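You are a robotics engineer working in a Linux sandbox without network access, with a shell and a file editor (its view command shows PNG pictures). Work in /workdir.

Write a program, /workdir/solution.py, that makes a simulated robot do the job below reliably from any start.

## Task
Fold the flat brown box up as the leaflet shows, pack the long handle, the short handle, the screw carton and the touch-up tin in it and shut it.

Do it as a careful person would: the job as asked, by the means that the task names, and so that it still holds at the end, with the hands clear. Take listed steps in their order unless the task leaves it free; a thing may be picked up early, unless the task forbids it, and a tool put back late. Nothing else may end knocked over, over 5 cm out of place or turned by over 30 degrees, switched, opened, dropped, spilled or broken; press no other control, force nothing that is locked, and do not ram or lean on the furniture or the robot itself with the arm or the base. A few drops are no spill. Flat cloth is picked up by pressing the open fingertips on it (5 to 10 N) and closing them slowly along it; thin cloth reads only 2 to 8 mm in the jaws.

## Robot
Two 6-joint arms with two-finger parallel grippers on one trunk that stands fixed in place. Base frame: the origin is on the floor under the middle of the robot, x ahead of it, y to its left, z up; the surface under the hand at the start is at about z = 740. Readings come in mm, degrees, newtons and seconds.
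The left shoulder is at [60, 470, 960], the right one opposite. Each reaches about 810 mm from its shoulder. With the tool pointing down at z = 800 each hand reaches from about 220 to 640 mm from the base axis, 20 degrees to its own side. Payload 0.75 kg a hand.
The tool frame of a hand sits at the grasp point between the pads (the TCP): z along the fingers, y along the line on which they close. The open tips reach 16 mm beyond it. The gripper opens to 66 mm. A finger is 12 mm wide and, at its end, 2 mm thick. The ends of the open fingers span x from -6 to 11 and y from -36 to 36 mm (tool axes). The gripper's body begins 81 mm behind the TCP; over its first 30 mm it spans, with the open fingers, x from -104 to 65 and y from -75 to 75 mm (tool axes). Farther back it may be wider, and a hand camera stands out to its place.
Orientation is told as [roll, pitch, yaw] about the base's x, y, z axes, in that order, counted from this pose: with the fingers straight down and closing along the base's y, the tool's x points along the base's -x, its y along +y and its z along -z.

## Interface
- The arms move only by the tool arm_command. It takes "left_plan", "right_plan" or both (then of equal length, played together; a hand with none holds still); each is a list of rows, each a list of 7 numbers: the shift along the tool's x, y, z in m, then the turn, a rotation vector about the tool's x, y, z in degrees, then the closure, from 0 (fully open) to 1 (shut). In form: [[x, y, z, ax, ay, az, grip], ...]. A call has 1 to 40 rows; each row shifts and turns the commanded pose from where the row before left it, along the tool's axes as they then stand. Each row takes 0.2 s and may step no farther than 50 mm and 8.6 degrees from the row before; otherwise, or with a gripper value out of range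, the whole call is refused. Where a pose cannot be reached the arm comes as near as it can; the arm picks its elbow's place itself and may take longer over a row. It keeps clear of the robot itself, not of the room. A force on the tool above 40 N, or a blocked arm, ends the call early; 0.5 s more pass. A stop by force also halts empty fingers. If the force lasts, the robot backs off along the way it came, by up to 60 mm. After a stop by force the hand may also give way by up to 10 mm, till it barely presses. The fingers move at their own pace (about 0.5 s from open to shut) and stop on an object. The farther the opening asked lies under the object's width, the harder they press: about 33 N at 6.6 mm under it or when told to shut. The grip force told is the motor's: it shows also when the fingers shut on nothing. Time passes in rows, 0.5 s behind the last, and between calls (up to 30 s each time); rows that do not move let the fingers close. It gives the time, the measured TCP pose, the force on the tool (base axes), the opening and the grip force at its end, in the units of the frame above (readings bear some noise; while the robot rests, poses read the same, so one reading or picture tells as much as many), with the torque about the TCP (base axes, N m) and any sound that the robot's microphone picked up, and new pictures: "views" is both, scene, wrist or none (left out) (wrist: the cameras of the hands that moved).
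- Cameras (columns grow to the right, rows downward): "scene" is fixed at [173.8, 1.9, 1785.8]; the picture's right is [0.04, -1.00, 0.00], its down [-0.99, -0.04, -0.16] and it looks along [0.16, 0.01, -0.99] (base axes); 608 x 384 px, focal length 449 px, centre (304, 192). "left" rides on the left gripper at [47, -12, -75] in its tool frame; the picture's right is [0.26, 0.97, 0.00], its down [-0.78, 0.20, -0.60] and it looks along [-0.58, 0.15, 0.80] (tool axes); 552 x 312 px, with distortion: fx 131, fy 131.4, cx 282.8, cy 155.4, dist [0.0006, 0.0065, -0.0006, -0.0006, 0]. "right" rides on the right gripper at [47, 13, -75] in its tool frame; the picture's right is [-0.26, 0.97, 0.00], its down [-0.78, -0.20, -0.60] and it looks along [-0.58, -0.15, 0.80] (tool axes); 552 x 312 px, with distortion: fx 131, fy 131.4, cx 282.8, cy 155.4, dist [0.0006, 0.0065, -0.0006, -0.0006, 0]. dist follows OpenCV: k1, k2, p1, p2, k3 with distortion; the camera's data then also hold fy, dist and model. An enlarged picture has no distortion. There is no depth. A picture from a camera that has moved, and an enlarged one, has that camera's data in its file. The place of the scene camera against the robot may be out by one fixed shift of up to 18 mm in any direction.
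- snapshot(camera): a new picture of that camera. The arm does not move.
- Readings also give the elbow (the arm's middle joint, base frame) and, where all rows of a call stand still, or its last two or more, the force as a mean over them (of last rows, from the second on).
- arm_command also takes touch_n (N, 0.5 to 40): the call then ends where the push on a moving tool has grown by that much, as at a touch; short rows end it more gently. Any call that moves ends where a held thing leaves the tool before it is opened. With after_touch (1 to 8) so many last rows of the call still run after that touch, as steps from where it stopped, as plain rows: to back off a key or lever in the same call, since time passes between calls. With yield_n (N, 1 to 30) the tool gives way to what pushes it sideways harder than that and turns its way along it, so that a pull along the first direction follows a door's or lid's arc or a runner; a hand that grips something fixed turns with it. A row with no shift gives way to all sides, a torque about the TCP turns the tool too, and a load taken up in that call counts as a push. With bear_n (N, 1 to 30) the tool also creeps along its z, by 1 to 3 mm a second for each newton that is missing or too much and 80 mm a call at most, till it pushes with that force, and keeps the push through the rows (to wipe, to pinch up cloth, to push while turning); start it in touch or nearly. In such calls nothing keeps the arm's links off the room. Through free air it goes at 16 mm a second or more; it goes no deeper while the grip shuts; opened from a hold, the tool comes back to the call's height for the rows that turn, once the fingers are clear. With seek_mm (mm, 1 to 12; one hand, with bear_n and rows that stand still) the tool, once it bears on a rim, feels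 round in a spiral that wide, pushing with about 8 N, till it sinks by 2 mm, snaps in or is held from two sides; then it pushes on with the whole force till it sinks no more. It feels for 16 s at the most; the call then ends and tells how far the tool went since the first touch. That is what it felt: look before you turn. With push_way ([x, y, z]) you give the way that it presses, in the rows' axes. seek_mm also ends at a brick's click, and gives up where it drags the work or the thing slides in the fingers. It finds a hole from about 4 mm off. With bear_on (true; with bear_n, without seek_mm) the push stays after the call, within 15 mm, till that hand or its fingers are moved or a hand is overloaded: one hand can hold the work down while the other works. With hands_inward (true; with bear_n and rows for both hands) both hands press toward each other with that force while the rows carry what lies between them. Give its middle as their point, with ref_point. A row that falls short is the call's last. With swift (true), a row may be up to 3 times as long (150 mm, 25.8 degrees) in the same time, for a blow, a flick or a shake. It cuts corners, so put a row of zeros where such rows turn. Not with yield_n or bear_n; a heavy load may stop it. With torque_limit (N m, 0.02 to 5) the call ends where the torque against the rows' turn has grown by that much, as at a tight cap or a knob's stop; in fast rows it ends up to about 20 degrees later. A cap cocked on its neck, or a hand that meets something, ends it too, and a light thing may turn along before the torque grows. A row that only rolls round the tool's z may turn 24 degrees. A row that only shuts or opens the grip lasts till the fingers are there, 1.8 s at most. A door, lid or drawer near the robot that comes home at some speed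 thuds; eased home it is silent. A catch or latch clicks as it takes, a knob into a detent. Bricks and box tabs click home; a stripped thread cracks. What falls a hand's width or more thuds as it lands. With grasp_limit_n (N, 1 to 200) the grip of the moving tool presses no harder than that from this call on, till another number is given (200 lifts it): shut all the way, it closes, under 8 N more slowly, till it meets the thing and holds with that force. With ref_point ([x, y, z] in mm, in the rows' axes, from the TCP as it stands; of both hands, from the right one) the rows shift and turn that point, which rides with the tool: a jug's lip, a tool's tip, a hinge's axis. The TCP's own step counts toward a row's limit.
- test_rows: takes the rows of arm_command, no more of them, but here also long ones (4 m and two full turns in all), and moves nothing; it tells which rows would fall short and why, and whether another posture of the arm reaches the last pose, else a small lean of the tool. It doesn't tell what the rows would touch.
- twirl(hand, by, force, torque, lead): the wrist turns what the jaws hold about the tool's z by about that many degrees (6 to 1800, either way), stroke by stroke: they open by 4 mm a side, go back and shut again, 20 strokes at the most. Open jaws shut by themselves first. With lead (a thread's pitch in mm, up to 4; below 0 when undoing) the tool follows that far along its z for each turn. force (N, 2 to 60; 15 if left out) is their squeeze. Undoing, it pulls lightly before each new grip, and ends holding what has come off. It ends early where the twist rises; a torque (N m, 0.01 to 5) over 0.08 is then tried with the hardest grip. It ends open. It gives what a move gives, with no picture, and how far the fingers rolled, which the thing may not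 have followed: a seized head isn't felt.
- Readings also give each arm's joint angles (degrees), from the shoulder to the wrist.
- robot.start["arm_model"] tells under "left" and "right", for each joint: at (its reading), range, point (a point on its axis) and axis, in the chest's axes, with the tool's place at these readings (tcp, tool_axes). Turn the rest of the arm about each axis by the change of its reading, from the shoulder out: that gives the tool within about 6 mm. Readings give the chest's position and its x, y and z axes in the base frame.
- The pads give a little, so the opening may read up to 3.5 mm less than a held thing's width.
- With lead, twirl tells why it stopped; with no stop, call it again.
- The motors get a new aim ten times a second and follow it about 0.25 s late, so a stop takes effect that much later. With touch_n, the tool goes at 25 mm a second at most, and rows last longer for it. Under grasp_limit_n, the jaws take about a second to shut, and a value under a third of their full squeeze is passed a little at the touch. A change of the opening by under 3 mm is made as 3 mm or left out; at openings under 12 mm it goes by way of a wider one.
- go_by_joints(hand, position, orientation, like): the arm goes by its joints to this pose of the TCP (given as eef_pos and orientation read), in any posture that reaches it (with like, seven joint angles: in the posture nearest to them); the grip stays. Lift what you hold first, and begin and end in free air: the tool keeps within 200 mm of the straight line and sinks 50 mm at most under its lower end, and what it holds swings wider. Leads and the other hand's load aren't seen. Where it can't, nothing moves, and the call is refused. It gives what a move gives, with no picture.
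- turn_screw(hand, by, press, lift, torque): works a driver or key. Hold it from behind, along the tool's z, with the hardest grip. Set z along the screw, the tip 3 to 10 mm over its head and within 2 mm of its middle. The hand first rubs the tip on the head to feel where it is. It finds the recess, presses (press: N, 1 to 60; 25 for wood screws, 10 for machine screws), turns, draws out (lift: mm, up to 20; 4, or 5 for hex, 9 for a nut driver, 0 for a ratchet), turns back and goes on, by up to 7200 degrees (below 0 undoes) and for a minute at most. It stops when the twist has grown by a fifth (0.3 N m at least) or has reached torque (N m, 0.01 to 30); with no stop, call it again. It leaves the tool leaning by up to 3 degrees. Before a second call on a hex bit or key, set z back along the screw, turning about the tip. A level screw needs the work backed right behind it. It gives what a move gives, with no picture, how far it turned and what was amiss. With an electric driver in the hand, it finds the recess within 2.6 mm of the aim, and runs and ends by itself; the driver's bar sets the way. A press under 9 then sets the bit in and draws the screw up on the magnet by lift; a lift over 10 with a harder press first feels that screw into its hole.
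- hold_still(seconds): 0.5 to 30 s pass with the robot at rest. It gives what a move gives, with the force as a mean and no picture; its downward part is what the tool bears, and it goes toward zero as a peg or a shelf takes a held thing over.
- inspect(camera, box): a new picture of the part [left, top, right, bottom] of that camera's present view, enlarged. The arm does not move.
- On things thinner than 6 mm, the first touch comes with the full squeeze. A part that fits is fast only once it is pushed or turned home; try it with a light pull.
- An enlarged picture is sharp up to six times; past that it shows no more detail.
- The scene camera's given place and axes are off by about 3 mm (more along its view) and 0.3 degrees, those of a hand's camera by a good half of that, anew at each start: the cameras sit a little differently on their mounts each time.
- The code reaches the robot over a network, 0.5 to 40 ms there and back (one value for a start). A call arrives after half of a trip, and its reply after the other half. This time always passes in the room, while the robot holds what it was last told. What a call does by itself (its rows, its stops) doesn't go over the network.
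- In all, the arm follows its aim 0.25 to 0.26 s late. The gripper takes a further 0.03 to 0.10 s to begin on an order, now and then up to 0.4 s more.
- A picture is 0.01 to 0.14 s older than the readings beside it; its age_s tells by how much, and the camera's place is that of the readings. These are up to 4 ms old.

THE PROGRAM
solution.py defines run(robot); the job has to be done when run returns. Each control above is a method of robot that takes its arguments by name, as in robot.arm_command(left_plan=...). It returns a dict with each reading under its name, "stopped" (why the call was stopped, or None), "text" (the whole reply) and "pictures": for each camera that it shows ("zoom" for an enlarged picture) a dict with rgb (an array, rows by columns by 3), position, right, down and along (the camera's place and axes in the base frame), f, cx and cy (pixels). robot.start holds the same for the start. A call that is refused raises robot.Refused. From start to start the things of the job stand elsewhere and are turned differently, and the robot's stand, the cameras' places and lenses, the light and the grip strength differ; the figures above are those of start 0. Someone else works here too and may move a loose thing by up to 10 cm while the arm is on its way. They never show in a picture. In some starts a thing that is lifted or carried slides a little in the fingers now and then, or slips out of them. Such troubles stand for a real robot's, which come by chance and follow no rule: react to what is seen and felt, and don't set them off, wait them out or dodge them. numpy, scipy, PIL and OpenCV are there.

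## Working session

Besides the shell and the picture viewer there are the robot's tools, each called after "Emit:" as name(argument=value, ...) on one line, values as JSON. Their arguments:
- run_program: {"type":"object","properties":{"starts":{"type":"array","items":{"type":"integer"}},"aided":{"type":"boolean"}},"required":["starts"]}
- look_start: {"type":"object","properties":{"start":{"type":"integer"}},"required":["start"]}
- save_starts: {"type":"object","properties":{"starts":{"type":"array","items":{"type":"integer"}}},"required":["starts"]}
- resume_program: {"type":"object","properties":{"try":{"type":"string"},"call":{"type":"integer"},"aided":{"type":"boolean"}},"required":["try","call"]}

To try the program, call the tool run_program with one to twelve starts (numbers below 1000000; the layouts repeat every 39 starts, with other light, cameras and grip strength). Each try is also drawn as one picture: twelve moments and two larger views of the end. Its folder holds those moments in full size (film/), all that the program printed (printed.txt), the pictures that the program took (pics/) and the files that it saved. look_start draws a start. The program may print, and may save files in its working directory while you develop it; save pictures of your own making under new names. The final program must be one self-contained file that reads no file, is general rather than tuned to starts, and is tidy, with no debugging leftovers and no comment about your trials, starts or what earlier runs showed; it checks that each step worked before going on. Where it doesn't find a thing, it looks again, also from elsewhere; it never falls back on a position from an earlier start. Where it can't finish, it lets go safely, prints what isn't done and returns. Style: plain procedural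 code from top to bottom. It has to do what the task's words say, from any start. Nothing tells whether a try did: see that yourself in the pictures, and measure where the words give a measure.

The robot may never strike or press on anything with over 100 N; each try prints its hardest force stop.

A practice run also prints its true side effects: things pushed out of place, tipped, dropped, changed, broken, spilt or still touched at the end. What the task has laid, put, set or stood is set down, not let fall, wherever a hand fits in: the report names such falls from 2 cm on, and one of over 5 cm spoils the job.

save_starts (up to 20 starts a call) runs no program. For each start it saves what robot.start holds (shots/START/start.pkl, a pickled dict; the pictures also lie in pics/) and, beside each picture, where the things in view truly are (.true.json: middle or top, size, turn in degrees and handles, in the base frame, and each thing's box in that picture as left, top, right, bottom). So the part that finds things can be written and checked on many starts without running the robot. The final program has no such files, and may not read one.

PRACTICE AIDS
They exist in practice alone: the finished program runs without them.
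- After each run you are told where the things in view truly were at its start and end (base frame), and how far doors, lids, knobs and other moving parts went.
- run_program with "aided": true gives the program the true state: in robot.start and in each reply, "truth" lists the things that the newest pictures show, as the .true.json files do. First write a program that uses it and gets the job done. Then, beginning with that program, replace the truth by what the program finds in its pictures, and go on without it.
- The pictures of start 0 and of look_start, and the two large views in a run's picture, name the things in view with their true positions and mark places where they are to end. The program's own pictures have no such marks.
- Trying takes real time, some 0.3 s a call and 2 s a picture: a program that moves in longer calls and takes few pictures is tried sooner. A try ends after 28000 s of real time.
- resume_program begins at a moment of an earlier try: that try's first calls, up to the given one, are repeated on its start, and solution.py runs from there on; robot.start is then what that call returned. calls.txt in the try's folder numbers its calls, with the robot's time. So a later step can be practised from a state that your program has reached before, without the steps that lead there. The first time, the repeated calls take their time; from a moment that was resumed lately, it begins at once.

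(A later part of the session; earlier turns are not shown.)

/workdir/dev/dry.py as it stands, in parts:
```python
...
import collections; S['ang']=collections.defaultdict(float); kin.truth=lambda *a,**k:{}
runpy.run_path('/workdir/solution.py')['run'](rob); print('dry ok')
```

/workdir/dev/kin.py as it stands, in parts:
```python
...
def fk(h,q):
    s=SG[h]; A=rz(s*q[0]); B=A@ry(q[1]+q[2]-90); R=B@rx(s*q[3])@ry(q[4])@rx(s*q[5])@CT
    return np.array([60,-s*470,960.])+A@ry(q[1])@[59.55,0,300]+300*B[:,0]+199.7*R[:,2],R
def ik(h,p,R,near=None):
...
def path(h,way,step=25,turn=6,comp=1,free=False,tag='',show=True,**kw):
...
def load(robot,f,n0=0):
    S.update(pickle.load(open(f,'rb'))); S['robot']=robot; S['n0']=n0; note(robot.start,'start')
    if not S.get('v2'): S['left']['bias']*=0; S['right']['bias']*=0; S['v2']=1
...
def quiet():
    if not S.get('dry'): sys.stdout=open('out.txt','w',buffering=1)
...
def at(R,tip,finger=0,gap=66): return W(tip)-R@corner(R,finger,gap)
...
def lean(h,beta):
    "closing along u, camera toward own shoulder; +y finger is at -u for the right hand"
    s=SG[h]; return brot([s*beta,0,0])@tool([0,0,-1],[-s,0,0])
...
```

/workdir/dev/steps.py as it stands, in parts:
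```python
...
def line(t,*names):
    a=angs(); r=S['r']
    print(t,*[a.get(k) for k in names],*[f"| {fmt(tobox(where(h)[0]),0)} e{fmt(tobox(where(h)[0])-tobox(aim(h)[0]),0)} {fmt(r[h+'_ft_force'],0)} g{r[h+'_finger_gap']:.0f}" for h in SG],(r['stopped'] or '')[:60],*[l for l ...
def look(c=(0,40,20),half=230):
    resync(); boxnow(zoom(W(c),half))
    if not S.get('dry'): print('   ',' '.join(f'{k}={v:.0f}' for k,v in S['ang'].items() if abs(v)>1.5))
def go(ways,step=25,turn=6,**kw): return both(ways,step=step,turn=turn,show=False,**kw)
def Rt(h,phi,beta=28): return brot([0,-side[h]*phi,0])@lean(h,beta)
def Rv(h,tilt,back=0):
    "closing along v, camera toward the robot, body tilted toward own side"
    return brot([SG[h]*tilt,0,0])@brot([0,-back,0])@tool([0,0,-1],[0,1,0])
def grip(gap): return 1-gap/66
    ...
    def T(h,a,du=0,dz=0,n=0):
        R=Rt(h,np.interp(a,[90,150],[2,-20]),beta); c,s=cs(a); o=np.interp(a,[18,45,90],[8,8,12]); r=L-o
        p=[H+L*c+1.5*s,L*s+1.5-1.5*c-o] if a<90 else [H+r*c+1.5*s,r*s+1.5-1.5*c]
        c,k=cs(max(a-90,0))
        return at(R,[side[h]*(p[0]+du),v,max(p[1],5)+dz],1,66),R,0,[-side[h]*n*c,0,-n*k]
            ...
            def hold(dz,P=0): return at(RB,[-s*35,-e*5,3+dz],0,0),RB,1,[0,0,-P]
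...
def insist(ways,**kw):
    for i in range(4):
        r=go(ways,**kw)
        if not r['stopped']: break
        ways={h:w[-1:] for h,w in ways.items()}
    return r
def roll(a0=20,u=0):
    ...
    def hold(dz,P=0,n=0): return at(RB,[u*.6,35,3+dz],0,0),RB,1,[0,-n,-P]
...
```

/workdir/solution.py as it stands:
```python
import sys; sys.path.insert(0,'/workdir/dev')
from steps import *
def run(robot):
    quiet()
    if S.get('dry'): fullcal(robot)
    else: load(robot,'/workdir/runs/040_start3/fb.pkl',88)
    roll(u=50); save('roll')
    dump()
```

```bash
cd /workdir; cat dev/kin.py; cat dev/steps.py
```

```text
import numpy as np, cv2, pickle, sys, time
sys.path.insert(0,'/workdir/dev')
from model0 import *
from scipy.optimize import least_squares
np.set_printoptions(suppress=True,linewidth=170)
R0=np.diag([-1.,1.,-1.])
def ori(rpy): return Rot.from_euler('xyz',rpy,degrees=True).as_matrix()@R0
def rpy(R): return Rot.from_matrix(R@R0).as_euler('xyz',degrees=True)
def rx(a): return rv([a,0,0])
def ry(a): return rv([0,a,0])
def rz(a): return rv([0,0,a])
CT=ry(-90)@R0
SG={'left':-1,'right':1}
LO=np.array([-175,-104,2,-175,-105,-175.]);HI=np.array([175,70,178,175,126,175.])
def fk(h,q):
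    s=SG[h]; A=rz(s*q[0]); B=A@ry(q[1]+q[2]-90); R=B@rx(s*q[3])@ry(q[4])@rx(s*q[5])@CT
    return np.array([60,-s*470,960.])+A@ry(q[1])@[59.55,0,300]+300*B[:,0]+199.7*R[:,2],R
def ik(h,p,R,near=None):
    s=SG[h]
    w=p-199.7*R[:,2]-[60,-s*470,960]
    a=np.arctan2(w[1],w[0]); r=np.hypot(w[0],w[1]); d=np.hypot(r,w[2]); L1=np.hypot(59.55,300)
    if d>L1+299.5: return None
    e=np.arctan2(w[2],r); A=np.arccos((L1**2+d*d-300**2)/(2*L1*d)); B=np.arccos((300**2+d*d-L1**2)/(2*300*d))
    q2=np.degrees(np.arctan2(300,59.55)-e-A); pit=np.degrees(B-e)
    M=(rz(np.degrees(a))@ry(pit)).T@R@CT.T
    q5=np.degrees(np.arccos(np.clip(M[0,0],-1,1))); q4=np.degrees(np.arctan2(M[1,0],-M[2,0])); q6=np.degrees(np.arctan2(M[0,1],M[0,2]))
    return np.array([s*np.degrees(a),q2,pit+90-q2,s*q4,q5,s*q6])
FR=np.array([.15,1.15,.55,.25,.2,.25])
LOG=[];S={}
def note(r,tag=''):
    if 'left_eef_pos' in r: S['r']=r
    LOG.append((tag,r,{h:dict(S[h]) for h in SG if h in S}))
    return r
def qread(h,r=None):
    r=r or S['r']; return ik(h,np.array(r[h+'_eef_pos']),ori(r[h+'_orientation']))
def where(h): return fk(h,qread(h)+S[h]['off'])
def init(robot):
    S['robot']=robot; S['r']=robot.start; S['v2']=1
    for h in SG:
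        q=qread(h); S[h]=dict(cmd=fk(h,q),q=q,lag=np.zeros(6),bias=np.zeros(6),off=np.zeros(6),mount=np.zeros(3),g=0.)
    note(robot.start,'start')
def aim(h): return fk(h,S[h]['q']+S[h]['off'])
def interp(p0,Ra,p1,Rb,step,turn):
    w=vec(Rb@Ra.T); n=max(1,int(np.ceil(max(np.linalg.norm(p1-p0)/step,np.linalg.norm(w)/turn))))
    return [(p0+(p1-p0)*k/n,rv(w*k/n)@Ra) for k in range(1,n+1)]
def slack(q):
    a=np.radians(q[1]); g=(59.55*np.cos(a)+300*np.sin(a)+180*np.sin(np.radians(q[1]+q[2]))+50*fk('right',np.r_[0,q[1:]])[1][0,2])/400
    return np.array([.19,.48+.7*g,.45,.2,.22,.2]),np.array([-.09,-1.5*g,-.2,.28,-.23,-.08])
def mkrows(h,qs,gs,comp=1.,Fs=None):
    A=S[h]; rows=[]
    for i,(q,g) in enumerate(zip(qs,gs)):
        fr,sag=slack(q); F=A.get('F',np.zeros(3)) if Fs is None else Fs[i]
        dq=np.degrees(jac(h,q)[:3].T@F/KP) if F.any() else np.zeros(6)
        if comp: A['lag']=np.clip(A['lag']+3*(q-A['q'])+1.5*(dq-A.get('dq',0)),-fr,fr)
        A.update(q=q,F=F,dq=dq,g=g)
        p,R=fk(h,q+dq+A['lag']+sag-A['bias'])
        for p1,R1 in interp(*A['cmd'],p,R,49,8.4):
            p0,Ra=A['cmd']; rows.append([float(x) for x in [*(Ra.T@(p1-p0)/1000),*vec(Ra.T@R1),g]]); A['cmd']=(p1,R1)
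    return rows
def learn(h,k=.5):
    A=S[h]; A['bias']=A['bias']+.25*k*(qread(h)-A['q'])*(abs(A['lag'])>.9*slack(A['q'])[0])
def path(h,way,step=25,turn=6,comp=1,free=False,tag='',show=True,**kw):
    A=S[h]; p0,Ra=aim(h); g0=A['g']; F0=A.get('F',np.zeros(3)); qs=[];gs=[];Fs=[]
    for w in way:
        w=list(w)+[None]*3
        p,R,g,F=np.array(w[0],float),Ra if w[1] is None else w[1],g0 if w[2] is None else w[2],np.zeros(3) if w[3] is None else S['Rb']@w[3]
        n=max(len(interp(p0,Ra,p,R,step,turn)),int(np.linalg.norm(F-F0)/5))
        for k in range(1,n+1):
            a=p0+(p-p0)*k/n; q=ik(h,a,rv(vec(R@Ra.T)*k/n)@Ra)
            if q is None or ((q-A['off']<LO+1)|(q-A['off']>HI-1)).any(): dump(); raise RuntimeError(f'unreachable {tag} {a} {q}')
            qs.append(q-A['off']);gs.append(g0+(g-g0)*k/n);Fs.append(F0+(F-F0)*k/n)
        p0,Ra,g0,F0=p,R,g,F
    rows=mkrows(h,qs,gs,comp,Fs)
    for i in range(0,len(rows),40):
        r=note(S['robot'].arm_command(**{h+'_plan':rows[i:i+40]},**kw),tag)
        if r['stopped'] or 'out of reach' in r['text']: rebase(h,r); show=True; break
    if free: learn(h,.4)
    if show: report(h,tag)
    return r
def fmt(v,n=1): return '['+' '.join(f'{x:.{n}f}' for x in v)+']'
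def report(h,tag):
    r=S['r'];p,R=where(h);pa,Ra=aim(h); old=dict(S.get('ang',{})); truth(r,False)
    extra=[l for l in r['text'].split('\n') if not l.startswith(('clock','left_','right_','chest','left joints','right joints','stops so'))]
    ch=' '.join(f'{k}={v:.1f}' for k,v in S['ang'].items() if abs(v-S.setdefault('shown',{}).get(k,0))>.25 and not S['shown'].update({k:v}))
    c=[t['centre']+[t['yaw'],t['tilt']] for t in r.get('truth',[]) if t['name']=='flat brown box']
    if c and ('c0' not in S or abs(np.array(c[0])-S['c0']).max()>1): S['c0']=np.array(c[0]); ch+=' box'+fmt(c[0],0)
    print(f"{len(LOG)-1+S.get('n0',0)} {tag} {h[0]} tip{fmt(tipat(h,S[h].get('fin',0)))} e{fmt(p-pa)} F{fmt(r[h+'_ft_force'],0)} o{fmt(r[[k for k in SG if k!=h][0]+'_ft_force'],0)} g{r[h+'_finger_gap']:.1f}/{r[h+'_grasp_force']:.0f} M{fmt(r[h+'_torque'],1)}",ch,*extra)
def tobox(p): return S['Rb'].T@(p-S['pb']) if 'Rb' in S else p
def W(p): return S['Rb']@np.array(p,float)+S['pb']
def move(h,p,R=None,g=None,F=None,**kw): return path(h,[(p,R,g,F)],**kw)
def settle(h,tol=1.,n=3,tag='settle'):
    A=S[h]
    for i in range(n):
        e=A['q']-qread(h)
        if np.linalg.norm(where(h)[0]-aim(h)[0])<tol: break
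        big=abs(e)>[.05,.08,.08,.3,.25,.5]
        same=e*A['lag']>0
        A['bias']=A['bias']-np.where(big,np.where(same,.8*e,.3*e),0)
        A['lag']=np.where(big,np.sign(e)*FR*np.where(same,1,.85),A['lag'])
        note(S['robot'].arm_command(**{h+'_plan':mkrows(h,[A['q']],[A['g']],0)}),tag)
    report(h,tag+str(i))
def sync(h,p,R):
    q=ik(h,np.array(p,float),R)-S[h]['off']; p,R=fk(h,q)
    S[h].update(q=q,cmd=(p,R),lag=np.zeros(6),F=np.zeros(3),dq=0)
    note(S['robot'].go_by_joints(hand=h,position=[float(x) for x in p],orientation=[float(x) for x in rpy(R)],like=[float(x) for x in np.insert(q,2,0)]),'sync'); report(h,'sync')
def tcp(R,tip,finger=0,gap=66): return W(tip)-R@[3,finger*gap/2,16]
def tipat(h,finger=0):
    p,R=where(h); return tobox(p+R@[3,finger*S['r'][h+'_finger_gap']/2,16])
def zoom(P,half,cam='scene'):
    pic=S['scene']
    d=np.array(P)-pic['position']; z=d@pic['along']
    u=pic['cx']+pic['f']*(d@pic['right'])/z; v=pic['cy']+pic['f']*(d@pic['down'])/z
    H,Wd=pic['rgb'].shape[:2]
    hw=half*pic['f']/z*Wd/H; hh=half*pic['f']/z
    r=S['robot'].inspect(camera=cam,box=[int(round(x)) for x in [max(0,u-hw),max(0,v-hh),min(Wd,u+hw),min(H,v+hh)]])
    LOG.append(('zoom',r,None)); truth(r,False)
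    return r
NM={'left side':'sideL','right side':'sideR','front wall':'front','wall top':'top','inner wall':'inner','back wall':'back','lid':'lid','lid flap':'flap','left front ear':'fearL','right front ear':'fearR','left back ear':'bearL','right back ear':'bearR','left lid wing':'wingL','right lid wing':'wingR'}
def truth(r,show=True):
    a={NM[t['name'][15:]]:t['now'] for t in r.get('truth',[]) if t['name'][15:] in NM}
    b=[(t['centre'],t['yaw'],t['tilt']) for t in r.get('truth',[]) if t['name']=='flat brown box']
    S.setdefault('ang',{}).update(a)
    if show: print('    truth',*b,' '.join(f'{k}={v:.0f}' for k,v in sorted(a.items()) if abs(v)>.5),'| 0:',','.join(k for k,v in sorted(a.items()) if abs(v)<=.5))
    return a
def dump():
    if not S.get('dry'): pickle.dump(LOG,open('log.pkl','wb'))
def save(name):
    if not S.get('dry'): pickle.dump({k:v for k,v in S.items() if k not in('robot','r')},open(name+'.pkl','wb')); print('saved',name,'at call',len(LOG)-1+S.get('n0',0))
def load(robot,f,n0=0):
    S.update(pickle.load(open(f,'rb'))); S['robot']=robot; S['n0']=n0; note(robot.start,'start')
    if not S.get('v2'): S['left']['bias']*=0; S['right']['bias']*=0; S['v2']=1
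def tool(z,y):
    z=np.array(z,float);z/=np.linalg.norm(z);y=np.array(y,float);y-=z*(y@z);y/=np.linalg.norm(y)
    return S['Rb']@np.array([np.cross(y,z),y,z]).T
def radial(h,p,yaw,out,side=0):
    a=np.degrees(np.arctan2(p[1]+SG[h]*470,p[0]-60))
    return rz(a)@rv([side,-out,0])@rz(yaw-a)@R0
def calibrate(h,views):
    import cal1
    obs=[]
    for p,yaw,tx,ty in views:
        r=move(h,p,radial(h,p,yaw,tx,ty),views='wrist',tag='cal',show=False,free=True)
        pic=r['pictures'][h]; Rc,pc=campose(pic); q=qread(h); pt,Rt=fk(h,q)
        obs.append((pic,q,Rt.T@Rc,Rt.T@(pc-pt)))
    if S.get('dry'): return
    import tips
    rz_=S['robot'].inspect(camera=h,box=[200,90,366,184]); LOG.append(('zoom',rz_,None)); m=tips.fitmount(h,S['r'],rz_['pictures']['zoom']); print('mount',m)
    x=np.zeros(9);Rb,pb=S['Rb'],S['pb']
    def cam(x,o):
        p,R=fk(h,o[1]+x[:6]); return Rb.T@R@o[2],Rb.T@(p+R@(o[3]+x[6:9])-pb)
    for it in range(3):
        F=[(o,cal1.fit(o[0],*cam(x,o),**({'rngs':(6,4,3)} if it else {}))) for o in obs]; F=[(o,f) for o,f in F if f and f[2]>80]
        def res(x):
            r=[]
            for o,f in F:
                R,p=cam(x,o); r+=[*((p-f[1])/(f[4][:3].max()*.5+.3)),*(vec(R@f[0].T)/(f[4][3:].max()*.5+.1))]
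            return np.r_[r,x[:6]/3,(x[6:]-m[0])/.5]
        x=least_squares(res,x,loss='soft_l1').x
    print(h,len(F),'off',x.round(2),'res',res(x).std().round(2))
    S[h]['off']=x[:6];S[h]['mount']=x[6:9]
def fullcal(robot):
    import cal1
    init(robot); S['scene']=robot.start['pictures']['scene']
    sync('left',[300,380,1000],R0); sync('right',[330,-380,1000],R0); note(robot.snapshot(camera='scene'))
    S['Rb'],S['pb']=cal1.boxtruth(LOG); print('box',vec(S['Rb']),S['pb'])
    for h,s in (('left',1),('right',-1)):
        c=S['pb']+[0,0,0] if s>0 else np.array([360,-40,740.])
        V=[(c+[dx,s*dy,dz],-s*yaw,tx,s*ty) for dx,dy,dz,yaw,tx,ty in [(0,60,130,45,10,0),(20,0,90,-10,25,10),(-30,20,100,100,20,-25),(30,40,80,140,25,20),(-20,-30,70,60,33,0),(-30,80,140,0,-5,5),(0,30,90,90,20,25)]]
        calibrate(h,V)
        move(h,aim(h)[0]*[1,1,0]+[0,0,950],show=False); move(h,[300,s*330,950],R0,show=False)
    save('cal')
def jac(h,q):
    p,R=fk(h,q); Jm=np.zeros((6,6))
    for j in range(6):
        d=np.zeros(6);d[j]=.01; p2,R2=fk(h,q+d); Jm[:3,j]=(p2-p)/1000/np.radians(.01); Jm[3:,j]=vec(R2@R.T)/.01
    return Jm
KP=np.array([130,180,350,80,200,20.])
def press(h,F,tag='press'): return move(h,aim(h)[0],F=F,tag=tag)
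def boxnow(r):
    "dev: box pose from truth pivots"
    if S.get('dry'): return
    ang=truth(r,False); T=poses(S['ang']); A=[];B=[]
    for t in r.get('truth',[]):
        if t['name']=='flat brown box': A.append([0,0]);B.append(t['centre'][:2])
        n=NM.get(t['name'][15:])
        if n:
            piv={'fearL':(-125.35,-88.5),'fearR':(125.35,-88.5),'bearL':(-125.35,88.5),'bearR':(125.35,88.5),'wingL':(-97,225.6),'wingR':(97,225.6)}.get(n,PANELS[n][1])
            R,p=T[PANELS[n][0]]; A.append((R@[*piv,1.5]+p)[:2]); B.append(t['pivot'][:2])
    if len(A)<4: print('   few truth'); return
    A=np.array(A,float);B=np.array(B);a=A-A.mean(0);b=B-B.mean(0)
    yaw=np.degrees(np.arctan2((a[:,0]*b[:,1]-a[:,1]*b[:,0]).sum(),(a*b).sum())); R=rv([0,0,yaw])
    S['Rb'],S['pb']=R,np.r_[B.mean(0)-R[:2,:2]@A.mean(0),740.]; print('   box',S['pb'].round(1),round(yaw,2),'res',abs(b-a@R[:2,:2].T).max().round(1))
def still(h,n=2,g=None,tag='still',**kw):
    A=S[h]; g=A['g'] if g is None else g
    r=note(S['robot'].arm_command(**{h+'_plan':mkrows(h,[A['q']]*n,[g]*n,0)},**kw),tag); report(h,tag); return r
def quiet():
    if not S.get('dry'): sys.stdout=open('out.txt','w',buffering=1)
def angs(r=None):
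    truth(r or S['r'],False); return S['ang']
def rebase(h,r):
    for k in SG:
        A=S[k]; q=qread(k)
        if 'now the measured' in r['text']: A.update(q=q,cmd=fk(k,q+slack(q)[1]-A['bias']),lag=np.zeros(6),F=np.zeros(3),dq=0)
        elif k==h: A.update(q=q,cmd=fk(k,q+A['lag']+slack(q)[1]-A['bias']))
def cs(a): return np.cos(np.radians(a)),np.sin(np.radians(a))
def both(ways,step=25,turn=6,tag='',show=True,**kw):
    "ways: hand -> list of (p,R,g,F), equal lengths"
    cur={h:(*aim(h),S[h]['g'],S[h].get('F',np.zeros(3))) for h in ways}; rows={h:[] for h in ways}
    for ws in zip(*ways.values()):
        new={}
        for h,w in zip(ways,ws):
            w=list(w)+[None]*4; c=cur[h]
            new[h]=(c[0] if w[0] is None else np.array(w[0],float),c[1] if w[1] is None else w[1],c[2] if w[2] is None else w[2],np.zeros(3) if w[3] is None else S['Rb']@w[3])
        n=max(max(len(interp(*cur[h][:2],*new[h][:2],step,turn)),int(np.linalg.norm(new[h][3]-cur[h][3])/5)) for h in ways)
        for k in range(1,n+1):
            t=k/n
            for h in ways:
                (p0,Ra,g0,F0),(p,R,g,F)=cur[h],new[h]; a=p0+(p-p0)*t; q=ik(h,a,rv(vec(R@Ra.T)*t)@Ra); A=S[h]
                if q is None or ((q-A['off']<LO+1)|(q-A['off']>HI-1)).any(): dump(); raise RuntimeError(f'unreachable {h} {tag} {a} {q}')
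                rows[h]+=mkrows(h,[q-A['off']],[g0+(g-g0)*t],1,[F0+(F-F0)*t])
            m=max(map(len,rows.values()))
            for h in ways: rows[h]+=[[0.]*6+[rows[h][-1][6]]]*(m-len(rows[h]))
        cur=new
    for i in range(0,m,40):
        r=note(S['robot'].arm_command(**{h+'_plan':rows[h][i:i+40] for h in ways},**kw),tag)
        if r['stopped'] or 'out of reach' in r['text']:
            for h in ways: rebase(h,r)
            show=show or 'held thing' not in (r['stopped'] or ''); break
    if show:
        for h in ways: report(h,tag)
    return r
def corner(R,finger,gap):
    "lowest corner of a finger's pad, tool frame"
    return np.array([np.interp(R[2,0],[-.05,.05],[8,-2]),finger*gap/2,16])
def at(R,tip,finger=0,gap=66): return W(tip)-R@corner(R,finger,gap)
def tipat(h,finger=0):
    p,R=where(h); return tobox(p+R@corner(R,finger,S['r'][h+'_finger_gap']))
def brot(v): return S['Rb']@rv(v)@S['Rb'].T
def lean(h,beta):
    "closing along u, camera toward own shoulder; +y finger is at -u for the right hand"
    s=SG[h]; return brot([s*beta,0,0])@tool([0,0,-1],[-s,0,0])
def resync(hs=SG,tol=6):
    for h in hs:
        A=S[h]; q=qread(h); e=np.linalg.norm(fk(h,q)[0]-fk(h,A['q'])[0])
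        if e>tol: print('resync',h,round(e)); A.update(q=q,cmd=fk(h,q+A['lag']+slack(q)[1]-A['bias']))
from kin import *
side={'left':1,'right':-1}
def line(t,*names):
    a=angs(); r=S['r']
    print(t,*[a.get(k) for k in names],*[f"| {fmt(tobox(where(h)[0]),0)} e{fmt(tobox(where(h)[0])-tobox(aim(h)[0]),0)} {fmt(r[h+'_ft_force'],0)} g{r[h+'_finger_gap']:.0f}" for h in SG],(r['stopped'] or '')[:60],*[l for l in r['text'].split('\n') if 'sound' in l or 'heard' in l or 'click' in l])
def look(c=(0,40,20),half=230):
    resync(); boxnow(zoom(W(c),half))
    if not S.get('dry'): print('   ',' '.join(f'{k}={v:.0f}' for k,v in S['ang'].items() if abs(v)>1.5))
def go(ways,step=25,turn=6,**kw): return both(ways,step=step,turn=turn,show=False,**kw)
def Rt(h,phi,beta=28): return brot([0,-side[h]*phi,0])@lean(h,beta)
def Rv(h,tilt,back=0):
    "closing along v, camera toward the robot, body tilted toward own side"
    return brot([SG[h]*tilt,0,0])@brot([0,-back,0])@tool([0,0,-1],[0,1,0])
def grip(gap): return 1-gap/66
def err(h): return tobox(where(h)[0])-tobox(aim(h)[0])
def pair(H,L,v,names,beta=28):
    def PB(B,dz,F=None): R=Rt(B,0,beta); return at(R,[side[B]*(H+8.5),v,3+dz],0,0),R,1,F
    def T(h,a,du=0,dz=0,n=0):
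        R=Rt(h,np.interp(a,[90,150],[2,-20]),beta); c,s=cs(a); o=np.interp(a,[18,45,90],[8,8,12]); r=L-o
        p=[H+L*c+1.5*s,L*s+1.5-1.5*c-o] if a<90 else [H+r*c+1.5*s,r*s+1.5-1.5*c]
        c,k=cs(max(a-90,0))
        return at(R,[side[h]*(p[0]+du),v,max(p[1],5)+dz],1,66),R,0,[-side[h]*n*c,0,-n*k]
    def push(A,anchor):
        n=8
        for a0,a in ((16,40),(40,65),(65,100),(100,140),(140,178)):
            B=[h for h in SG if h!=A][0]; c,s=cs(max(a-90,0))
            r=go({A:[T(A,b,n=n) for b in np.linspace(a0,a,6)],B:[anchor(n*cs(max(b-90,0))[0]) for b in np.linspace(a0,a,6)]},step=4)
            e=err(A)@[side[A]*c,0,s]; line(f'{a} n={n:.0f} e={e:.1f}',*names); n=np.clip(n+.6*e,3,14)
        go({A:[T(A,180,n=10)]*12,B:[anchor(0)]*12}); line('flat',*names)
        go({A:[T(A,b) for b in np.linspace(165,85,6)],B:[anchor(0)]*6},step=8); line('rel',*names)
    A,B='left','right'; N=7
    def PA(th,du=0,dz=0,n=0):
        R=Rt(A,-5+th*.45); c,s=cs(th); D=2*H+L+du
        return at(R,[-H+D*c+1.5*s,v,1.5+D*s-1.5*c+dz],1,66),R,0,[-n*(c+2*s/N),0,n*(2*c/N-s)]
    go({A:[PA(0,5,70),PA(0,5,8)],B:[PB(B,70),PB(B,8)]},step=15)
    go({A:[PA(0,5),(*PA(0,5)[:3],[0,0,-3]),(*PA(0)[:3],[-N,0,-2])],B:[PB(B,0),PB(B,0,[0,0,-16]),PB(B,0,[N*.7,0,-16])]},step=3); line('in',*names)
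    Ts=[*np.linspace(0,51,15)[1:],*[51]*10]
    go({A:[PA(t,n=N) for t in Ts],B:[PB(B,0,[N*.7,0,-16]) for t in Ts]},step=10); line(51,*names)
    Ts=np.linspace(50,25,7)[1:]
    go({A:[PA(t,n=np.interp(t,[25,50],[1,N])) for t in Ts]+[PA(25,15)]*2+[PA(10,15,30)],B:[PB(B,0,[np.interp(t,[25,50],[0,N*.7]),0,-np.interp(t,[25,50],[8,16])]) for t in Ts]+[PB(B,0,[0,0,-6]),PB(B,10),PB(B,50)]},step=15)
    look()
    A,B='right','left'
    go({A:[T(A,16,9,50),T(A,16,9,8)],B:[PB(B,60),PB(B,8)]},step=15)
    go({A:[T(A,16,9),T(A,16,9),T(A,16,2)],B:[PB(B,0),PB(B,0,[0,0,-16]),PB(B,0,[0,0,-16])]},step=3); line('in',*names)
    push(A,lambda n:PB(B,0,[-.6*n,0,-16]))
    def G(th,F=None):
        c,s=cs(th); R=Rt(A,2,beta); return at(R,[H-2*H*c,v,1.5+2*H*s+18],0,0),R,1,F
    go({A:[G(0)],B:[PB(B,0,[0,0,-16])]},step=4); line('grip',*names)
    Ts=[*np.linspace(0,56,12)[1:]]
    go({A:[G(t) for t in Ts+[56]*10],B:[PB(B,0,[0,0,-16])]*21},step=12); line('up',*names)
    go({A:[G(t) for t in Ts[-2::-1]]+[G(0),G(0,[0,0,-8])],B:[PB(B,np.interp(t,[0,20],[8,0]),[0,0,-np.interp(t,[15,40],[0,16])]) for t in Ts[-2::-1]]+[PB(B,30),T(B,16,9,50)]},step=12)
    look()
    go({B:[T(B,16,9,8)]},step=10); go({B:[T(B,16,9),T(B,16,2)]},step=3); line('in',*names)
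    p,R=aim(A); push(B,lambda n:(p,R,1,[.8*n,0,-8]))
    go({A:[(p,R,.5),(p+[0,0,60],R,.5)],B:[T(B,85,20),T(B,85,20,60)]},step=10)
    look()
def ears():
    for A,B,e in (('right','left',-1),('left','right',1)):
        for s in (-1,1):
            RB=Rv(B,30); RA=brot([0,5*s,0])@lean(A,24); name=('fear' if e<0 else 'bear')+('L' if s<0 else 'R')
            def hold(dz,P=0): return at(RB,[-s*35,-e*5,3+dz],0,0),RB,1,[0,0,-P]
            def E(a,dz=0,n=0,du=0):
                c,k=cs(a); r=np.interp(a,[80,120],[38,42]); w=np.interp(a,[0,90,130,170],[2,7,8,10])
                p=np.array([s*(102-r*k+w*c+du),e*(88.5+r*c+w*k),np.interp(a,[80,120],[10,30])+dz])
                return W(p)-RA@[3,s*side[A]*33,16],RA,0,[-s*c*n,-e*k*n,0]
            go({A:[E(0,70,du=32),E(0,45,du=32),E(0,du=32)],B:[hold(70),hold(8),hold(3)]},step=15)
            go({B:[hold(0),hold(0,16)]},step=3)
            for a0,a in ((0,90),(90,162)):
                As=np.linspace(a0,a,9)
                go({A:[E(b,n=2.5*(b>0)) for b in As]},step=6); line(a,name,'side'+name[-1])
            go({A:[E(163,n=2)]*8+[E(b) for b in (150,130,110)]+[E(100,45)]},step=8)
            if e>0:
                R=Rt(A,3,24); G=lambda gap,dz=0:(W([s*102,30,18+dz])-R@[3,0,16],R,grip(gap))
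                go({A:[G(56,50),G(56),G(0),G(0),G(0),G(44),G(44,55)]},step=12)
            go({B:[hold(0),hold(70)]},step=15)
            look()
def frontbook():
    A,B='left','right'; RB=Rv(B,30); names=('front','top','inner','back','sideL')
    def PB(dz,P=0): return at(RB,[0,-101,3+dz],0,0),RB,1,[0,0,-P]
    def G(th,gap=0,dz=0):
        R=Rt(A,3,38-.5*th); c,s=cs(th); r,z=130,18
        return W([-104,-91.5+r*c-z*s,1.5+r*s+z*c+dz])-R@[3,0,16],R,grip(gap)
    go({A:[G(0,44,70),G(0,44,35),G(0,44)],B:[PB(70),PB(8),PB(0)]},step=15)
    go({A:[G(0,44),G(0),G(0)],B:[PB(0,16)]*3},step=15); line('grip',*names)
    Ts=[*np.linspace(0,58,12)[1:]]
    go({A:[G(t) for t in Ts+[58]*8],B:[PB(0,16)]*19},step=12); line('up',*names); zoom(W([0,0,80]),200)
    go({A:[G(t) for t in Ts[-2::-1]]+[G(0),G(0,40),G(0,40,70)],B:[PB(np.interp(t,[0,25],[12,0]),np.interp(t,[20,40],[0,16])) for t in Ts[-2::-1]]+[PB(20),PB(60),PB(70)]},step=12)
    look()
def insist(ways,**kw):
    for i in range(4):
        r=go(ways,**kw)
        if not r['stopped']: break
        ways={h:w[-1:] for h,w in ways.items()}
    return r
def roll(a0=20,u=0):
    A,B='right','left'; RB=Rv(B,30); names=('front','top','inner','sideL','sideR')
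    def hold(dz,P=0,n=0): return at(RB,[u*.6,35,3+dz],0,0),RB,1,[0,-n,-P]
    def P(v,z,tilt,gap,F=None):
        R=Rv(A,tilt); return W([u,v,z])-R@[3,gap/2,16],R,grip(gap),F
    def up(a,du=0,dz=0,n=0):
        c,s=cs(a); return P(-91.5-100.3*c-1.5*s-2-du,100.3*s+1.5-1.5*c-10+dz,np.interp(a,[20,90],[22,12]),np.interp(a,[55,90],[0,44]),[0,n,0])
    def over(psi):
        r=np.interp(psi,[-90,-50,-15,30,70],[32,18,18,36,42]); n=np.interp(psi,[-90,-50,-15,30],[6,11,12,7])
        c,s=cs(psi); t=np.radians(np.interp(psi,[-90,5],[5,90]))
        v=-91.5+6.3*np.sin(t)+r*c+np.interp(psi,[-90,0,90],[-3.5,0,1.5]); z=49.5+6.3*np.cos(t)-r*s+1.5*c
        return P(v,z,np.interp(psi,[-90,0],[12,0]),np.interp(psi,[-90,-30],[44,34]) if psi<0 else max(34,v+93) if psi<30 else v+93,[0,-n*min(s,0),-n*c])
    go({A:[up(a0,10,60),up(a0,10,10),up(a0,10)],B:[hold(70),hold(8),hold(3)]},step=15)
    go({A:[up(a0,8),up(a0,3)],B:[hold(0),hold(0,16)]},step=3)
    go({A:[up(a,n=4) for a in np.linspace(a0,90,11)],B:[hold(0,16,2)]*11},step=6); line(90,*names)
    names+=('fearL','fearR')
    B_=(-90,-40,-15,15,55,90)
    for b0,b in zip(B_,B_[1:]):
        insist({A:[over(a) for a in np.linspace(b0,b,6)],B:[hold(0,18,6*(b<-10))]*6},step=5); line(b,*names)
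    p,R=aim(A); insist({A:[(p,R,1)]*5,B:[hold(0,18)]*5}); line('pinch',*names)
    insist({A:[(p,R,1,[0,0,10])]*5,B:[hold(0,22)]*5}); line('lift',*names)
    RL=lean(B,22); L=lambda dz,F=0:(at(RL,[-65,-83,53+dz],0,0),RL,1,[0,0,-F])
    insist({A:[(p,R,1)]*4,B:[hold(0),hold(70),L(20),L(3)]},step=15); line('over',*names); save('pinch')
    zoom(W([0,-60,30]),130)
    insist({A:[(p,R,1)]*3,B:[L(0),L(0,10),L(0,10)]},step=3,grasp_limit_n=12); line('10',*names)
    for F in (20,28): insist({A:[(p,R,1,[0,0,-10])]*4,B:[L(0,F)]*4}); line(F,*names)
    go({B:[L(0),L(30)]}); line('off',*names)
    go({A:[(p,R,1),(p,R,grip(50)),(p,R),(p+[0,0,70],R)]},grasp_limit_n=200); line('open',*names)
    look()
```

```bash
cd /workdir; python3 - <<'E'
s=open('dev/steps.py').read()
i=s.index("    RL=lean(B,22)")
s=s[:i]+'''    for F in (8,14):
        insist({A:[(p,R,1,[0,0,-F])]*5,B:[hold(0,12)]*5},grasp_limit_n=12); line(F,*names)
    go({A:[(p,R,1),(p,R,grip(50)),(p,R),(p+[0,0,70],R)],B:[hold(0,12)]*3+[hold(70)]},grasp_limit_n=200); line('open',*names)
    look()
'''
open('dev/steps.py','w').write(s)
s=open('solution.py').read().replace('roll(u=50)','roll(u=0)')
open('solution.py','w').write(s)
E
python3 dev/dry.py 3 | tail -1; cat dev/last.sh dev/dry.py; cat dev/model0.py
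```

```text
dry ok
cd /workdir; cat $(ls -d runs/* | tail -1)/out.txt | cut -c1-${1:-200}
import sys,pickle,json,runpy,types; sys.path.insert(0,'/workdir/dev')
import kin; from kin import *
st=pickle.load(open(f'/workdir/shots/{sys.argv[1]}/start.pkl','rb'))
st['truth']=sum([json.load(open(f'/workdir/shots/{sys.argv[1]}/pics/000_{c}.true.json'))['things'] for c in('scene','left','right')],[])
S['dry']=True
def reply(**kw):
    r=dict(st)
    for h in SG:
        if h in S:
            p,R=fk(h,S[h]['q']); r[h+'_eef_pos']=list(p); r[h+'_orientation']=list(rpy(R))
    r['text']=''; r['pictures']=dict(st['pictures'],zoom=st['pictures']['scene'])
    for k in('left_plan','right_plan'):
        for row in kw.get(k,[]): assert np.linalg.norm(row[:3])<.05 and np.linalg.norm(row[3:6])<8.6,row
    return r
rob=types.SimpleNamespace(start=st,arm_command=reply,inspect=reply,snapshot=reply,hold_still=reply,go_by_joints=reply)
kin.report=lambda h,tag: print(tag,h[0],tobox(aim(h)[0]).round(0),S[h]['q'].round(0)) if len(sys.argv)>2 else None
import collections; S['ang']=collections.defaultdict(float); kin.truth=lambda *a,**k:{}
runpy.run_path('/workdir/solution.py')['run'](rob); print('dry ok')
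import numpy as np, cv2
from scipy.spatial.transform import Rotation as Rot
def rv(v): return cv2.Rodrigues(np.radians(np.asarray(v,float)))[0]
def vec(R): return np.degrees(cv2.Rodrigues(np.ascontiguousarray(R))[0].ravel())
def mirror(half): return half+[(-u,v) for u,v in half[::-1]]
PANELS={
 'base':(None,(0,0),(0,0),mirror([(101.5,-91.5),(101.5,91.5)])),
 'front':('base',(0,-91.5),(-1,0),mirror([(102.3,-139.5),(102.3,-97),(101.3,-91.5)])),
 'top':('front',(0,-139.5),(-1,0),mirror([(98.3,-145.8),(98.3,-139.5)])),
 'inner':('top',(0,-145.8),(-1,0),mirror([(95.5,-191.8),(98.3,-145.8)])),
 'back':('base',(0,91.5),(1,0),mirror([(101,91.5),(101,139.5)])),
 'lid':('back',(0,139.5),(1,0),mirror([(97,139.5),(97,311.7)])),
 'flap':('lid',(0,311.7),(1,0),mirror([(91.3,311.7),(80.3,350.7)]))}
for s,n in ((-1,'L'),(1,'R')):
    def side(P): return [(s*u,v) for u,v in P][::s]
    PANELS['side'+n]=('base',(s*101.5,0),(0,-s),side([(101.5,-88.5),(148.7,-88.5),(148.7,88.5),(101.5,88.5)]))
    PANELS['fear'+n]=('side'+n,(0,-88.5),(-1,0),side([(104,-147.6),(136.7,-147.6),(146.7,-127.5),(146.7,-88.5),(104,-88.5)]))
    PANELS['bear'+n]=('side'+n,(0,88.5),(1,0),side([(104,88.5),(146.7,88.5),(146.7,123),(136.7,143),(104,143)]))
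    PANELS['wing'+n]=('lid',(s*97,0),(0,-s),side([(97,145.5),(104,147),(113,152.5),(121.5,162),(129.5,175),(136.3,189),(136.3,289),(97,304.5)]))
def poses(ang):
    T={'base':(np.eye(3),np.zeros(3))}
    for n,(par,piv,ax,_) in PANELS.items():
        if par:
            R=rv(np.array([*ax,0.])*ang.get(n,0.)); p=np.array([*piv,1.5])
            Rp,tp=T[par]; T[n]=(Rp@R,Rp@(p-R@p)+tp)
    return T
def inside(poly,q,m=0.):
    a=np.array(poly); e=np.roll(a,-1,0)-a; e/=np.linalg.norm(e,axis=1)[:,None]
    d=q[:,None,:2]-a
    return ((e[:,0]*d[...,1]-e[:,1]*d[...,0])>m).all(1)
def samples(step=4):
    out=[]
    for n,(_,_,_,poly) in PANELS.items():
        a=np.array(poly,float)
        for p,q in zip(a,np.roll(a,-1,0)):
            L=np.linalg.norm(q-p); k=max(1,int(L/step)); t=(q-p)/L
            for i in range(k):
                x=p+(q-p)*(i+.5)/k; o=np.array([t[1],-t[0]])
                if n=='inner' and x[1]<-191 and 35<abs(x[0])<76: continue
                hinge=any(inside(P[3],(x+o*4)[None])[0] for m,P in PANELS.items())
                out.append((n,x,t,hinge))
    return out
def project(pic,c):
    x=c[:,:2]/np.maximum(c[:,2:],1e-3)
    if 'dist' in pic:
        k1,k2,p1,p2,k3=pic['dist']; r2=(x**2).sum(1); g=1+r2*(k1+r2*(k2+r2*k3)); a,b=x.T
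        x=np.stack([a*g+2*p1*a*b+p2*(r2+2*a*a),b*g+p1*(r2+2*b*b)+2*p2*a*b],1)
    return x*[pic['f'],pic.get('fy',pic['f'])]+[pic['cx'],pic['cy']]
def campose(pic):
    R=np.array([pic['right'],pic['down'],pic['along']]).T
    U,_,V=np.linalg.svd(R)
    return U@V,np.array(pic['position'],float)
```

Emit:
resume_program(try="040_start3", call=88, aided=true)

```text
start 3: the program ran to its end; ended at 294 s after 16 calls; force stops 0; side effects: none; picture: runs/045_start3/film.png
truly, at the start (base frame, mm): flat brown box middle [390.0, 8.0, 741.0], turned -2.0 degrees; long handle middle [390.0, -291.0, 748.0], turned 86.0 degrees; flat brown box inside top [390.0, 10.0, 743.0], turned -2.0 degrees; short handle middle [464.0, -269.0, 748.0], turned -97.0 degrees; screw carton middle [571.0, -197.0, 750.0], turned -23.0 degrees; touch-up tin middle [543.0, -325.0, 751.0], turned 74.0 degrees; flat brown box left side middle [264.0, 12.0, 741.0], turned to 0.0 degrees (shut 90.0, open 0.0); flat brown box left front ear middle [260.0, -105.0, 741.0], turned to -0.0 degrees (shut 90.0, open 0.0); flat brown box left back ear middle [268.0, 127.0, 741.0], turned to 0.0 degrees (shut 90.0, open 0.0); flat brown box front wall middle [386.0, -108.0, 741.0], turned to -0.0 degrees (shut 90.0, open 0.0); flat brown box wall top middle [385.0, -135.0, 741.0], turned to -0.0 degrees (shut 90.0, open 0.0); flat brown box back wall middle [393.0, 124.0, 741.0], turned to -0.0 degrees (shut 90.0, open 0.0); flat brown box inner wall middle [384.0, -162.0, 741.0], turned to 0.0 degrees (shut 90.0, open 0.0); flat brown box right side middle [515.0, 4.0, 741.0], turned to 0.0 degrees (shut 90.0, open 0.0); flat brown box left lid wing middle [281.0, 241.0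, 741.0], turned to 0.0 degrees (shut 90.0, open 0.0); flat brown box right front ear middle [511.0, -113.0, 741.0], turned to -0.0 degrees (shut 90.0, open 0.0)
truly, at the end (base frame, mm): flat brown box middle [392.0, 16.0, 741.0], turned -2.0 degrees; long handle middle [390.0, -291.0, 748.0], turned 86.0 degrees; flat brown box inside top [392.0, 17.0, 743.0], turned -2.0 degrees; short handle middle [464.0, -269.0, 748.0], turned -97.0 degrees; screw carton middle [571.0, -197.0, 750.0], turned -23.0 degrees; touch-up tin middle [543.0, -325.0, 751.0], turned 74.0 degrees; flat brown box inner wall middle [389.0, -85.0, 796.0], turned to 66.0 degrees (shut 90.0, open 0.0); flat brown box wall top middle [388.0, -106.0, 782.0], turned to 37.8 degrees (shut 90.0, open 0.0); flat brown box front wall middle [389.0, -91.0, 760.0], turned to 51.1 degrees (shut 90.0, open 0.0); flat brown box right front ear middle [464.0, -79.0, 768.0], turned to 83.0 degrees (shut 90.0, open 0.0); flat brown box left front ear middle [314.0, -72.0, 768.0], turned to 85.6 degrees (shut 90.0, open 0.0); flat brown box right back ear middle [472.0, 105.0, 768.0], turned to 81.4 degrees (shut 90.0, open 0.0); flat brown box left back ear middle [318.0, 111.0, 768.0], turned to 81.3 degrees (shut 90.0, open 0.0); flat brown box back wall middle [396.0, 131.0, 743.0], turned to 2.5 degrees (shut 90.0, open 0.0); flat brown box right side middle [496.0, 12.0, 766.0], turned to 84.6 degrees (shut 90.0, open 0.0); flat brown box left side middle [288.0, 19.0, 766.0], turned to 84.6 degrees (shut 90.0, open 0.0)
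truly, parts that move: flat brown box left side turns from 90 (shut) to 0 (open) degrees: 0 at the start, 0 to 88.3 on the way, 84.6 at the end; flat brown box left front ear turns from 90 (shut) to 0 (open) degrees: -0 at the start, -0 to 112 on the way, 85.6 at the end; flat brown box left back ear turns from 90 (shut) to 0 (open) degrees: 0 at the start, 0 to 81.3 on the way, 81.3 at the end; flat brown box front wall turns from 90 (shut) to 0 (open) degrees: -0 at the start, -0 to 92.3 on the way, 51.1 at the end; flat brown box wall top turns from 90 (shut) to 0 (open) degrees: -0 at the start, -0 to 67.8 on the way, 37.8 at the end; flat brown box back wall turns from 90 (shut) to 0 (open) degrees: -0 at the start, -0 to 2.5 on the way, 2.5 at the end; flat brown box inner wall turns from 90 (shut) to 0 (open) degrees: 0 at the start, 0 to 112.5 on the way, 66 at the end; flat brown box right side turns from 90 (shut) to 0 (open) degrees: 0 at the start, 0 to 88.3 on the way, 84.6 at the end
```

```bash
sh /workdir/dev/last.sh 190
```

```text
90 83.9 8.3 7.4 83.9 80.0 | [6 44 18] e[3 1 1] [-3 7 26] g0 | [0 -118 106] e[-3 2 3] [-6 -9 1] g44 
-40 92.3 43.3 12.3 83.3 79.8 112.0 102.2 | [6 44 18] e[3 1 1] [0 11 30] g0 | [-4 -88 80] e[-7 5 -1] [-5 -8 7] g37 
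-15 91.5 62.4 17.6 83.7 83.7 102.0 102.5 | [6 43 18] e[3 0 1] [0 11 29] g0 | [-4 -83 70] e[-7 3 -3] [-6 -8 12] g34 
15 91.3 54.4 43.6 84.5 84.6 101.0 101.4 | [6 44 18] e[3 1 1] [-1 2 30] g0 | [0 -75 64] e[-3 -1 5] [-10 -14 18] g36 
55 89.7 64.3 82.9 87.0 87.0 91.6 91.6 | [6 44 18] e[3 1 1] [-1 1 30] g0 | [2 -78 34] e[-1 -0 0] [3 4 7] g31 
90 90.1 67.6 112.0 88.3 88.3 89.7 89.7 | [6 44 18] e[3 1 1] [5 -2 27] g0 | [3 -88 23] e[-0 1 -1] [-10 -10 4] g9 
pinch 90.1 67.8 112.2 88.3 88.3 89.7 89.7 | [6 44 18] e[3 1 1] [2 -1 28] g0 | [3 -88 23] e[-0 0 -1] [-10 -8 4] g8 
lift 90.1 67.6 112.4 88.2 88.2 89.7 89.7 | [6 44 18] e[3 1 1] [1 2 32] g0 | [3 -88 23] e[-0 1 -1] [1 5 -15] g8 
8 90.1 67.5 112.5 88.2 88.2 89.7 89.7 | [5 44 18] e[2 1 1] [3 -2 5] g0 | [2 -88 21] e[-1 0 -3] [1 2 13] g9 
14 90.1 67.6 112.4 88.2 88.2 89.7 89.7 | [5 43 18] e[2 0 1] [3 -2 5] g0 | [1 -89 18] e[-2 -1 -6] [-1 1 16] g9 
open 51.1 37.8 66.0 84.6 84.6 85.6 83.0 | [3 43 83] e[-0 0 -4] [-1 -1 -5] g0 | [3 -89 88] e[0 -1 -5] [-2 -2 -4] g50 
   box [392.1  15.6 740. ] -1.94 res 0.5
    sideL=85 sideR=85 bearR=81 bearL=81 back=2 fearL=86 fearR=83 front=51 top=38 inner=66
saved roll at call 104
```

```bash
cd /workdir; cat runs/044_start3/out.txt | cut -c1-220; cat runs/044_start3/calls.txt | tail -18 | cut -c1-200; ls runs/044_start3 runs/044_start3/pics runs/045_start3/pics
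```

```text
90 83.7 8.2 7.3 83.9 80.0 | [36 44 18] e[3 1 1] [-1 6 26] g0 | [51 -118 106] e[-2 2 3] [-9 -10 2] g44 
-40 92.2 46.5 12.3 83.3 79.8 111.1 101.8 | [36 44 18] e[3 1 1] [-4 13 27] g0 | [46 -87 78] e[-7 7 -2] [-7 -9 6] g37 
-15 91.2 64.7 18.5 84.5 84.3 100.9 103.4 | [36 43 18] e[3 0 1] [-2 12 26] g0 | [46 -82 69] e[-7 4 -4] [-8 -8 12] g34 
15 90.6 89.6 29.9 89.2 89.2 92.1 92.5 | [36 43 18] e[3 0 1] [-1 2 32] g0 | [50 -77 50] e[-3 -3 -9] [-7 -8 7] g37 
55 90.3 97.9 49.1 90.2 90.2 90.0 89.8 | [36 43 18] e[3 0 1] [3 -1 26] g0 | [52 -78 30] e[-1 -0 -4] [-7 -5 6] g32 
90 88.7 91.5 69.6 90.1 90.1 89.5 89.5 | [36 44 18] e[3 1 1] [1 0 27] g0 | [52 -82 28] e[-1 6 5] [9 14 0] g21 
pinch 88.6 86.8 76.6 90.0 90.0 89.5 89.5 | [36 44 18] e[3 1 1] [1 0 27] g0 | [52 -83 28] e[-1 5 5] [9 14 -1] g19 
lift 90.0 70.7 109.5 88.4 88.4 89.6 89.6 | [36 44 18] e[3 1 1] [1 2 35] g0 | [53 -87 29] e[-0 2 6] [3 6 -10] g8 
100  r tip[49.7 -86.8 13.2] e[0.0 0.0 0.0] F[2 4 17] o[-7 7 1] g8.2/27 M[-0.3 0.2 0.0] sideL=88.4 sideR=88.4 bearR=81.5 bearL=81.3 back=1.4 fearL=89.6 fearR=89.6 front=89.9 wingR=1.4 wingL=1.4 top=72.5 lid=-1.1 inner=107
100  l tip[-19.7 -15.8 68.0] e[0.0 0.0 0.0] F[-7 7 1] o[2 4 17] g0.0/23 M[-0.1 -0.1 0.1]  left hand out of reach, approached as far as the arm can: row 17 (row 17: the arm would meet the other arm; short by 8.0 mm and 5.
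over 89.9 72.5 107.7 88.4 88.4 89.6 89.6 | [-13 -13 84] e[0 0 0] [-7 7 1] g0 | [53 -87 29] e[0 0 0] [2 4 17] g8 
saved pinch at call 100
102  r tip[49.7 -87.0 12.2] e[0.0 0.0 0.0] F[2 4 14] o[-6 6 1] g8.7/14 M[-0.2 0.2 0.0] sideL=88.7 sideR=88.7 top=78.2 inner=102.2 left hand out of reach, approached as far as the arm can: row 1 (row 1: the arm would meet
102  l tip[-19.6 -16.0 68.1] e[0.0 0.0 0.0] F[-6 6 1] o[2 4 14] g0.0/23 M[-0.1 -0.1 0.1]  left hand out of reach, approached as far as the arm can: row 1 (row 1: the arm would meet the other arm; short by 7.0 mm and 2.0 
10 89.9 78.2 102.2 88.7 88.7 89.6 89.6 | [-13 -14 85] e[0 0 0] [-6 6 1] g0 | [53 -87 28] e[0 0 0] [2 4 14] g9 
103  r tip[49.7 -87.1 12.1] e[0.0 0.0 0.0] F[-6 -4 14] o[-7 7 1] g8.7/13 M[0.1 0.0 0.0] front=89.6 top=79.3 inner=101.1 left hand out of reach, approached as far as the arm can: row 1 (row 1: the arm would meet the other
103  l tip[-19.6 -16.1 68.1] e[0.0 0.0 0.0] F[-7 7 1] o[-6 -4 14] g0.0/23 M[-0.1 -0.1 0.1]  left hand out of reach, approached as far as the arm can: row 1 (row 1: the arm would meet the other arm; short by 22.0 mm and 6
20 89.6 79.3 101.1 88.7 88.7 89.6 89.6 | [-13 -14 85] e[0 0 0] [-7 7 1] g0 | [53 -87 28] e[0 0 0] [-6 -4 14] g9 
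104  r tip[49.1 -88.6 1.4] e[0.0 0.0 0.0] F[3 5 17] o[-3 5 2] g9.0/11 M[0.0 0.1 0.0] top=80.9 inner=99.6 box[394 12 741 -2 0] left hand out of reach, approached as far as the arm can: row 1 (row 1: the arm would meet the
104  l tip[-20.0 -16.5 67.9] e[0.0 0.0 0.0] F[-3 5 2] o[3 5 17] g0.0/23 M[0.0 0.1 0.0]  left hand out of reach, approached as far as the arm can: row 1 (row 1: the arm would meet the other arm; short by 47.0 mm and 7.0 d
28 89.6 80.9 99.6 88.7 88.7 89.6 89.6 | [-13 -14 84] e[0 0 0] [-3 5 2] g0 | [52 -89 17] e[0 0 0] [3 5 17] g9  heard: click, click
105  l tip[-24.1 -13.6 54.6] e[0.0 0.0 0.0] F[-4 7 1] o[1 4 17] g0.0/23 M[-0.1 -0.1 0.1]  left hand out of reach, approached as far as the arm can: row 1 (row 1: the arm would meet the other arm; short by 16.0 mm and 2.0
off 89.6 80.9 99.6 88.7 88.7 89.6 89.6 | [-17 -12 71] e[0 0 0] [-4 7 1] g0 | [52 -89 17] e[0 0 0] [1 4 17] g9 
106  r tip[49.1 -88.7 1.4] e[0.0 0.0 0.0] F[-2 1 16] o[-6 6 2] g8.2/30 M[0.3 -0.1 0.0]  right hand out of reach, approached as far as the arm can: row 1 (row 1: the arm would meet the other arm; short by 15.0 mm and 1.0 
open 89.6 80.9 99.6 88.7 88.7 89.6 89.6 | [-17 -12 71] e[-0 0 -0] [-6 6 2] g0 | [52 -89 17] e[0 0 0] [-2 1 16] g8 
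   box [393.5  12.1 740. ] -2.25 res 0.6
    sideL=89 sideR=89 bearR=81 bearL=81 back=2 fearL=90 fearR=90 front=90 top=81 inner=100
saved roll at call 107
90 266.1 s arm_command
91 271.9 s arm_command
92 274.4 s arm_command
93 276.1 s arm_command
94 278.4 s arm_command
95 281.4 s arm_command
96 282.5 s arm_command
97 284.2 s arm_command
98 285.8 s arm_command
99 288.0 s arm_command
100 292.0 s arm_command
101 292.0 s inspect
102 293.2 s arm_command
103 294.1 s arm_command
104 295.3 s arm_command
105 296.1 s arm_command
106 296.8 s arm_command
107 296.8 s inspect
runs/044_start3:
calls.txt
film
film.png
log.pkl
out.txt
pics
pinch.pkl
printed.txt
roll.pkl
solution.py

runs/044_start3/pics:
122_zoom.json
122_zoom.png
137_zoom.json
137_zoom.png
143_zoom.json
143_zoom.png

runs/045_start3/pics:
122_zoom.json
122_zoom.png
140_zoom.json
140_zoom.png
```

```bash
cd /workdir
python3 - <<'E'
s=open('dev/steps.py').read()
s+='''
def testpose(T):
    kw={}
    for h,(p,R) in T.items():
        q=ik(h,p,R)
        if q is None: return 'far'
        p,R=fk(h,q-S[h]['off']); p0,Ra=S[h]['cmd']
        kw[h+'_plan']=[[float(x) for x in [*(Ra.T@(p-p0)/1000),*vec(Ra.T@R),1]]]
    return S['robot'].test_rows(**kw)['text']
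'''
open('dev/steps.py','w').write(s)
E
cat > solution.py <<'E'
import sys; sys.path.insert(0,'/workdir/dev')
from steps import *
def run(robot):
    quiet()
    load(robot,'/workdir/runs/040_start3/fb.pkl',88)
    A,B='right','left'
    go({A:[(at(Rv(A,0),[55,-200,130],0,0),Rv(A,0),1)],B:[(at(lean(B,25),[-60,60,130],0,0),lean(B,25),1)]})
    first=1
    for ua,back,ub,phi,beta in [(50,0,-65,0,22),(50,0,-65,10,22),(50,0,-65,20,22),(60,-10,-65,0,22),(60,-10,-65,10,22),(50,0,-65,0,35),(50,0,-65,10,35),(50,0,-65,0,45),(30,0,-65,10,35),(30,0,-65,20,35),(70,0,-70,0,22),(70,0,-70,0,35),(-50,10,60,-10,30),(-50,20,60,-10,30),(-60,15,70,0,35)]:
        RA=Rv(A,0,back); RB=Rt(B,phi,beta)
        t=testpose({A:(at(RA,[ua,-88,10],0,0),RA),B:(at(RB,[ub,-85,50],0,0),RB)})
        print(ua,back,ub,phi,beta,t[:400 if first else 170].replace('\n',' / ')); first=0
E
```

```text
(no output)
```

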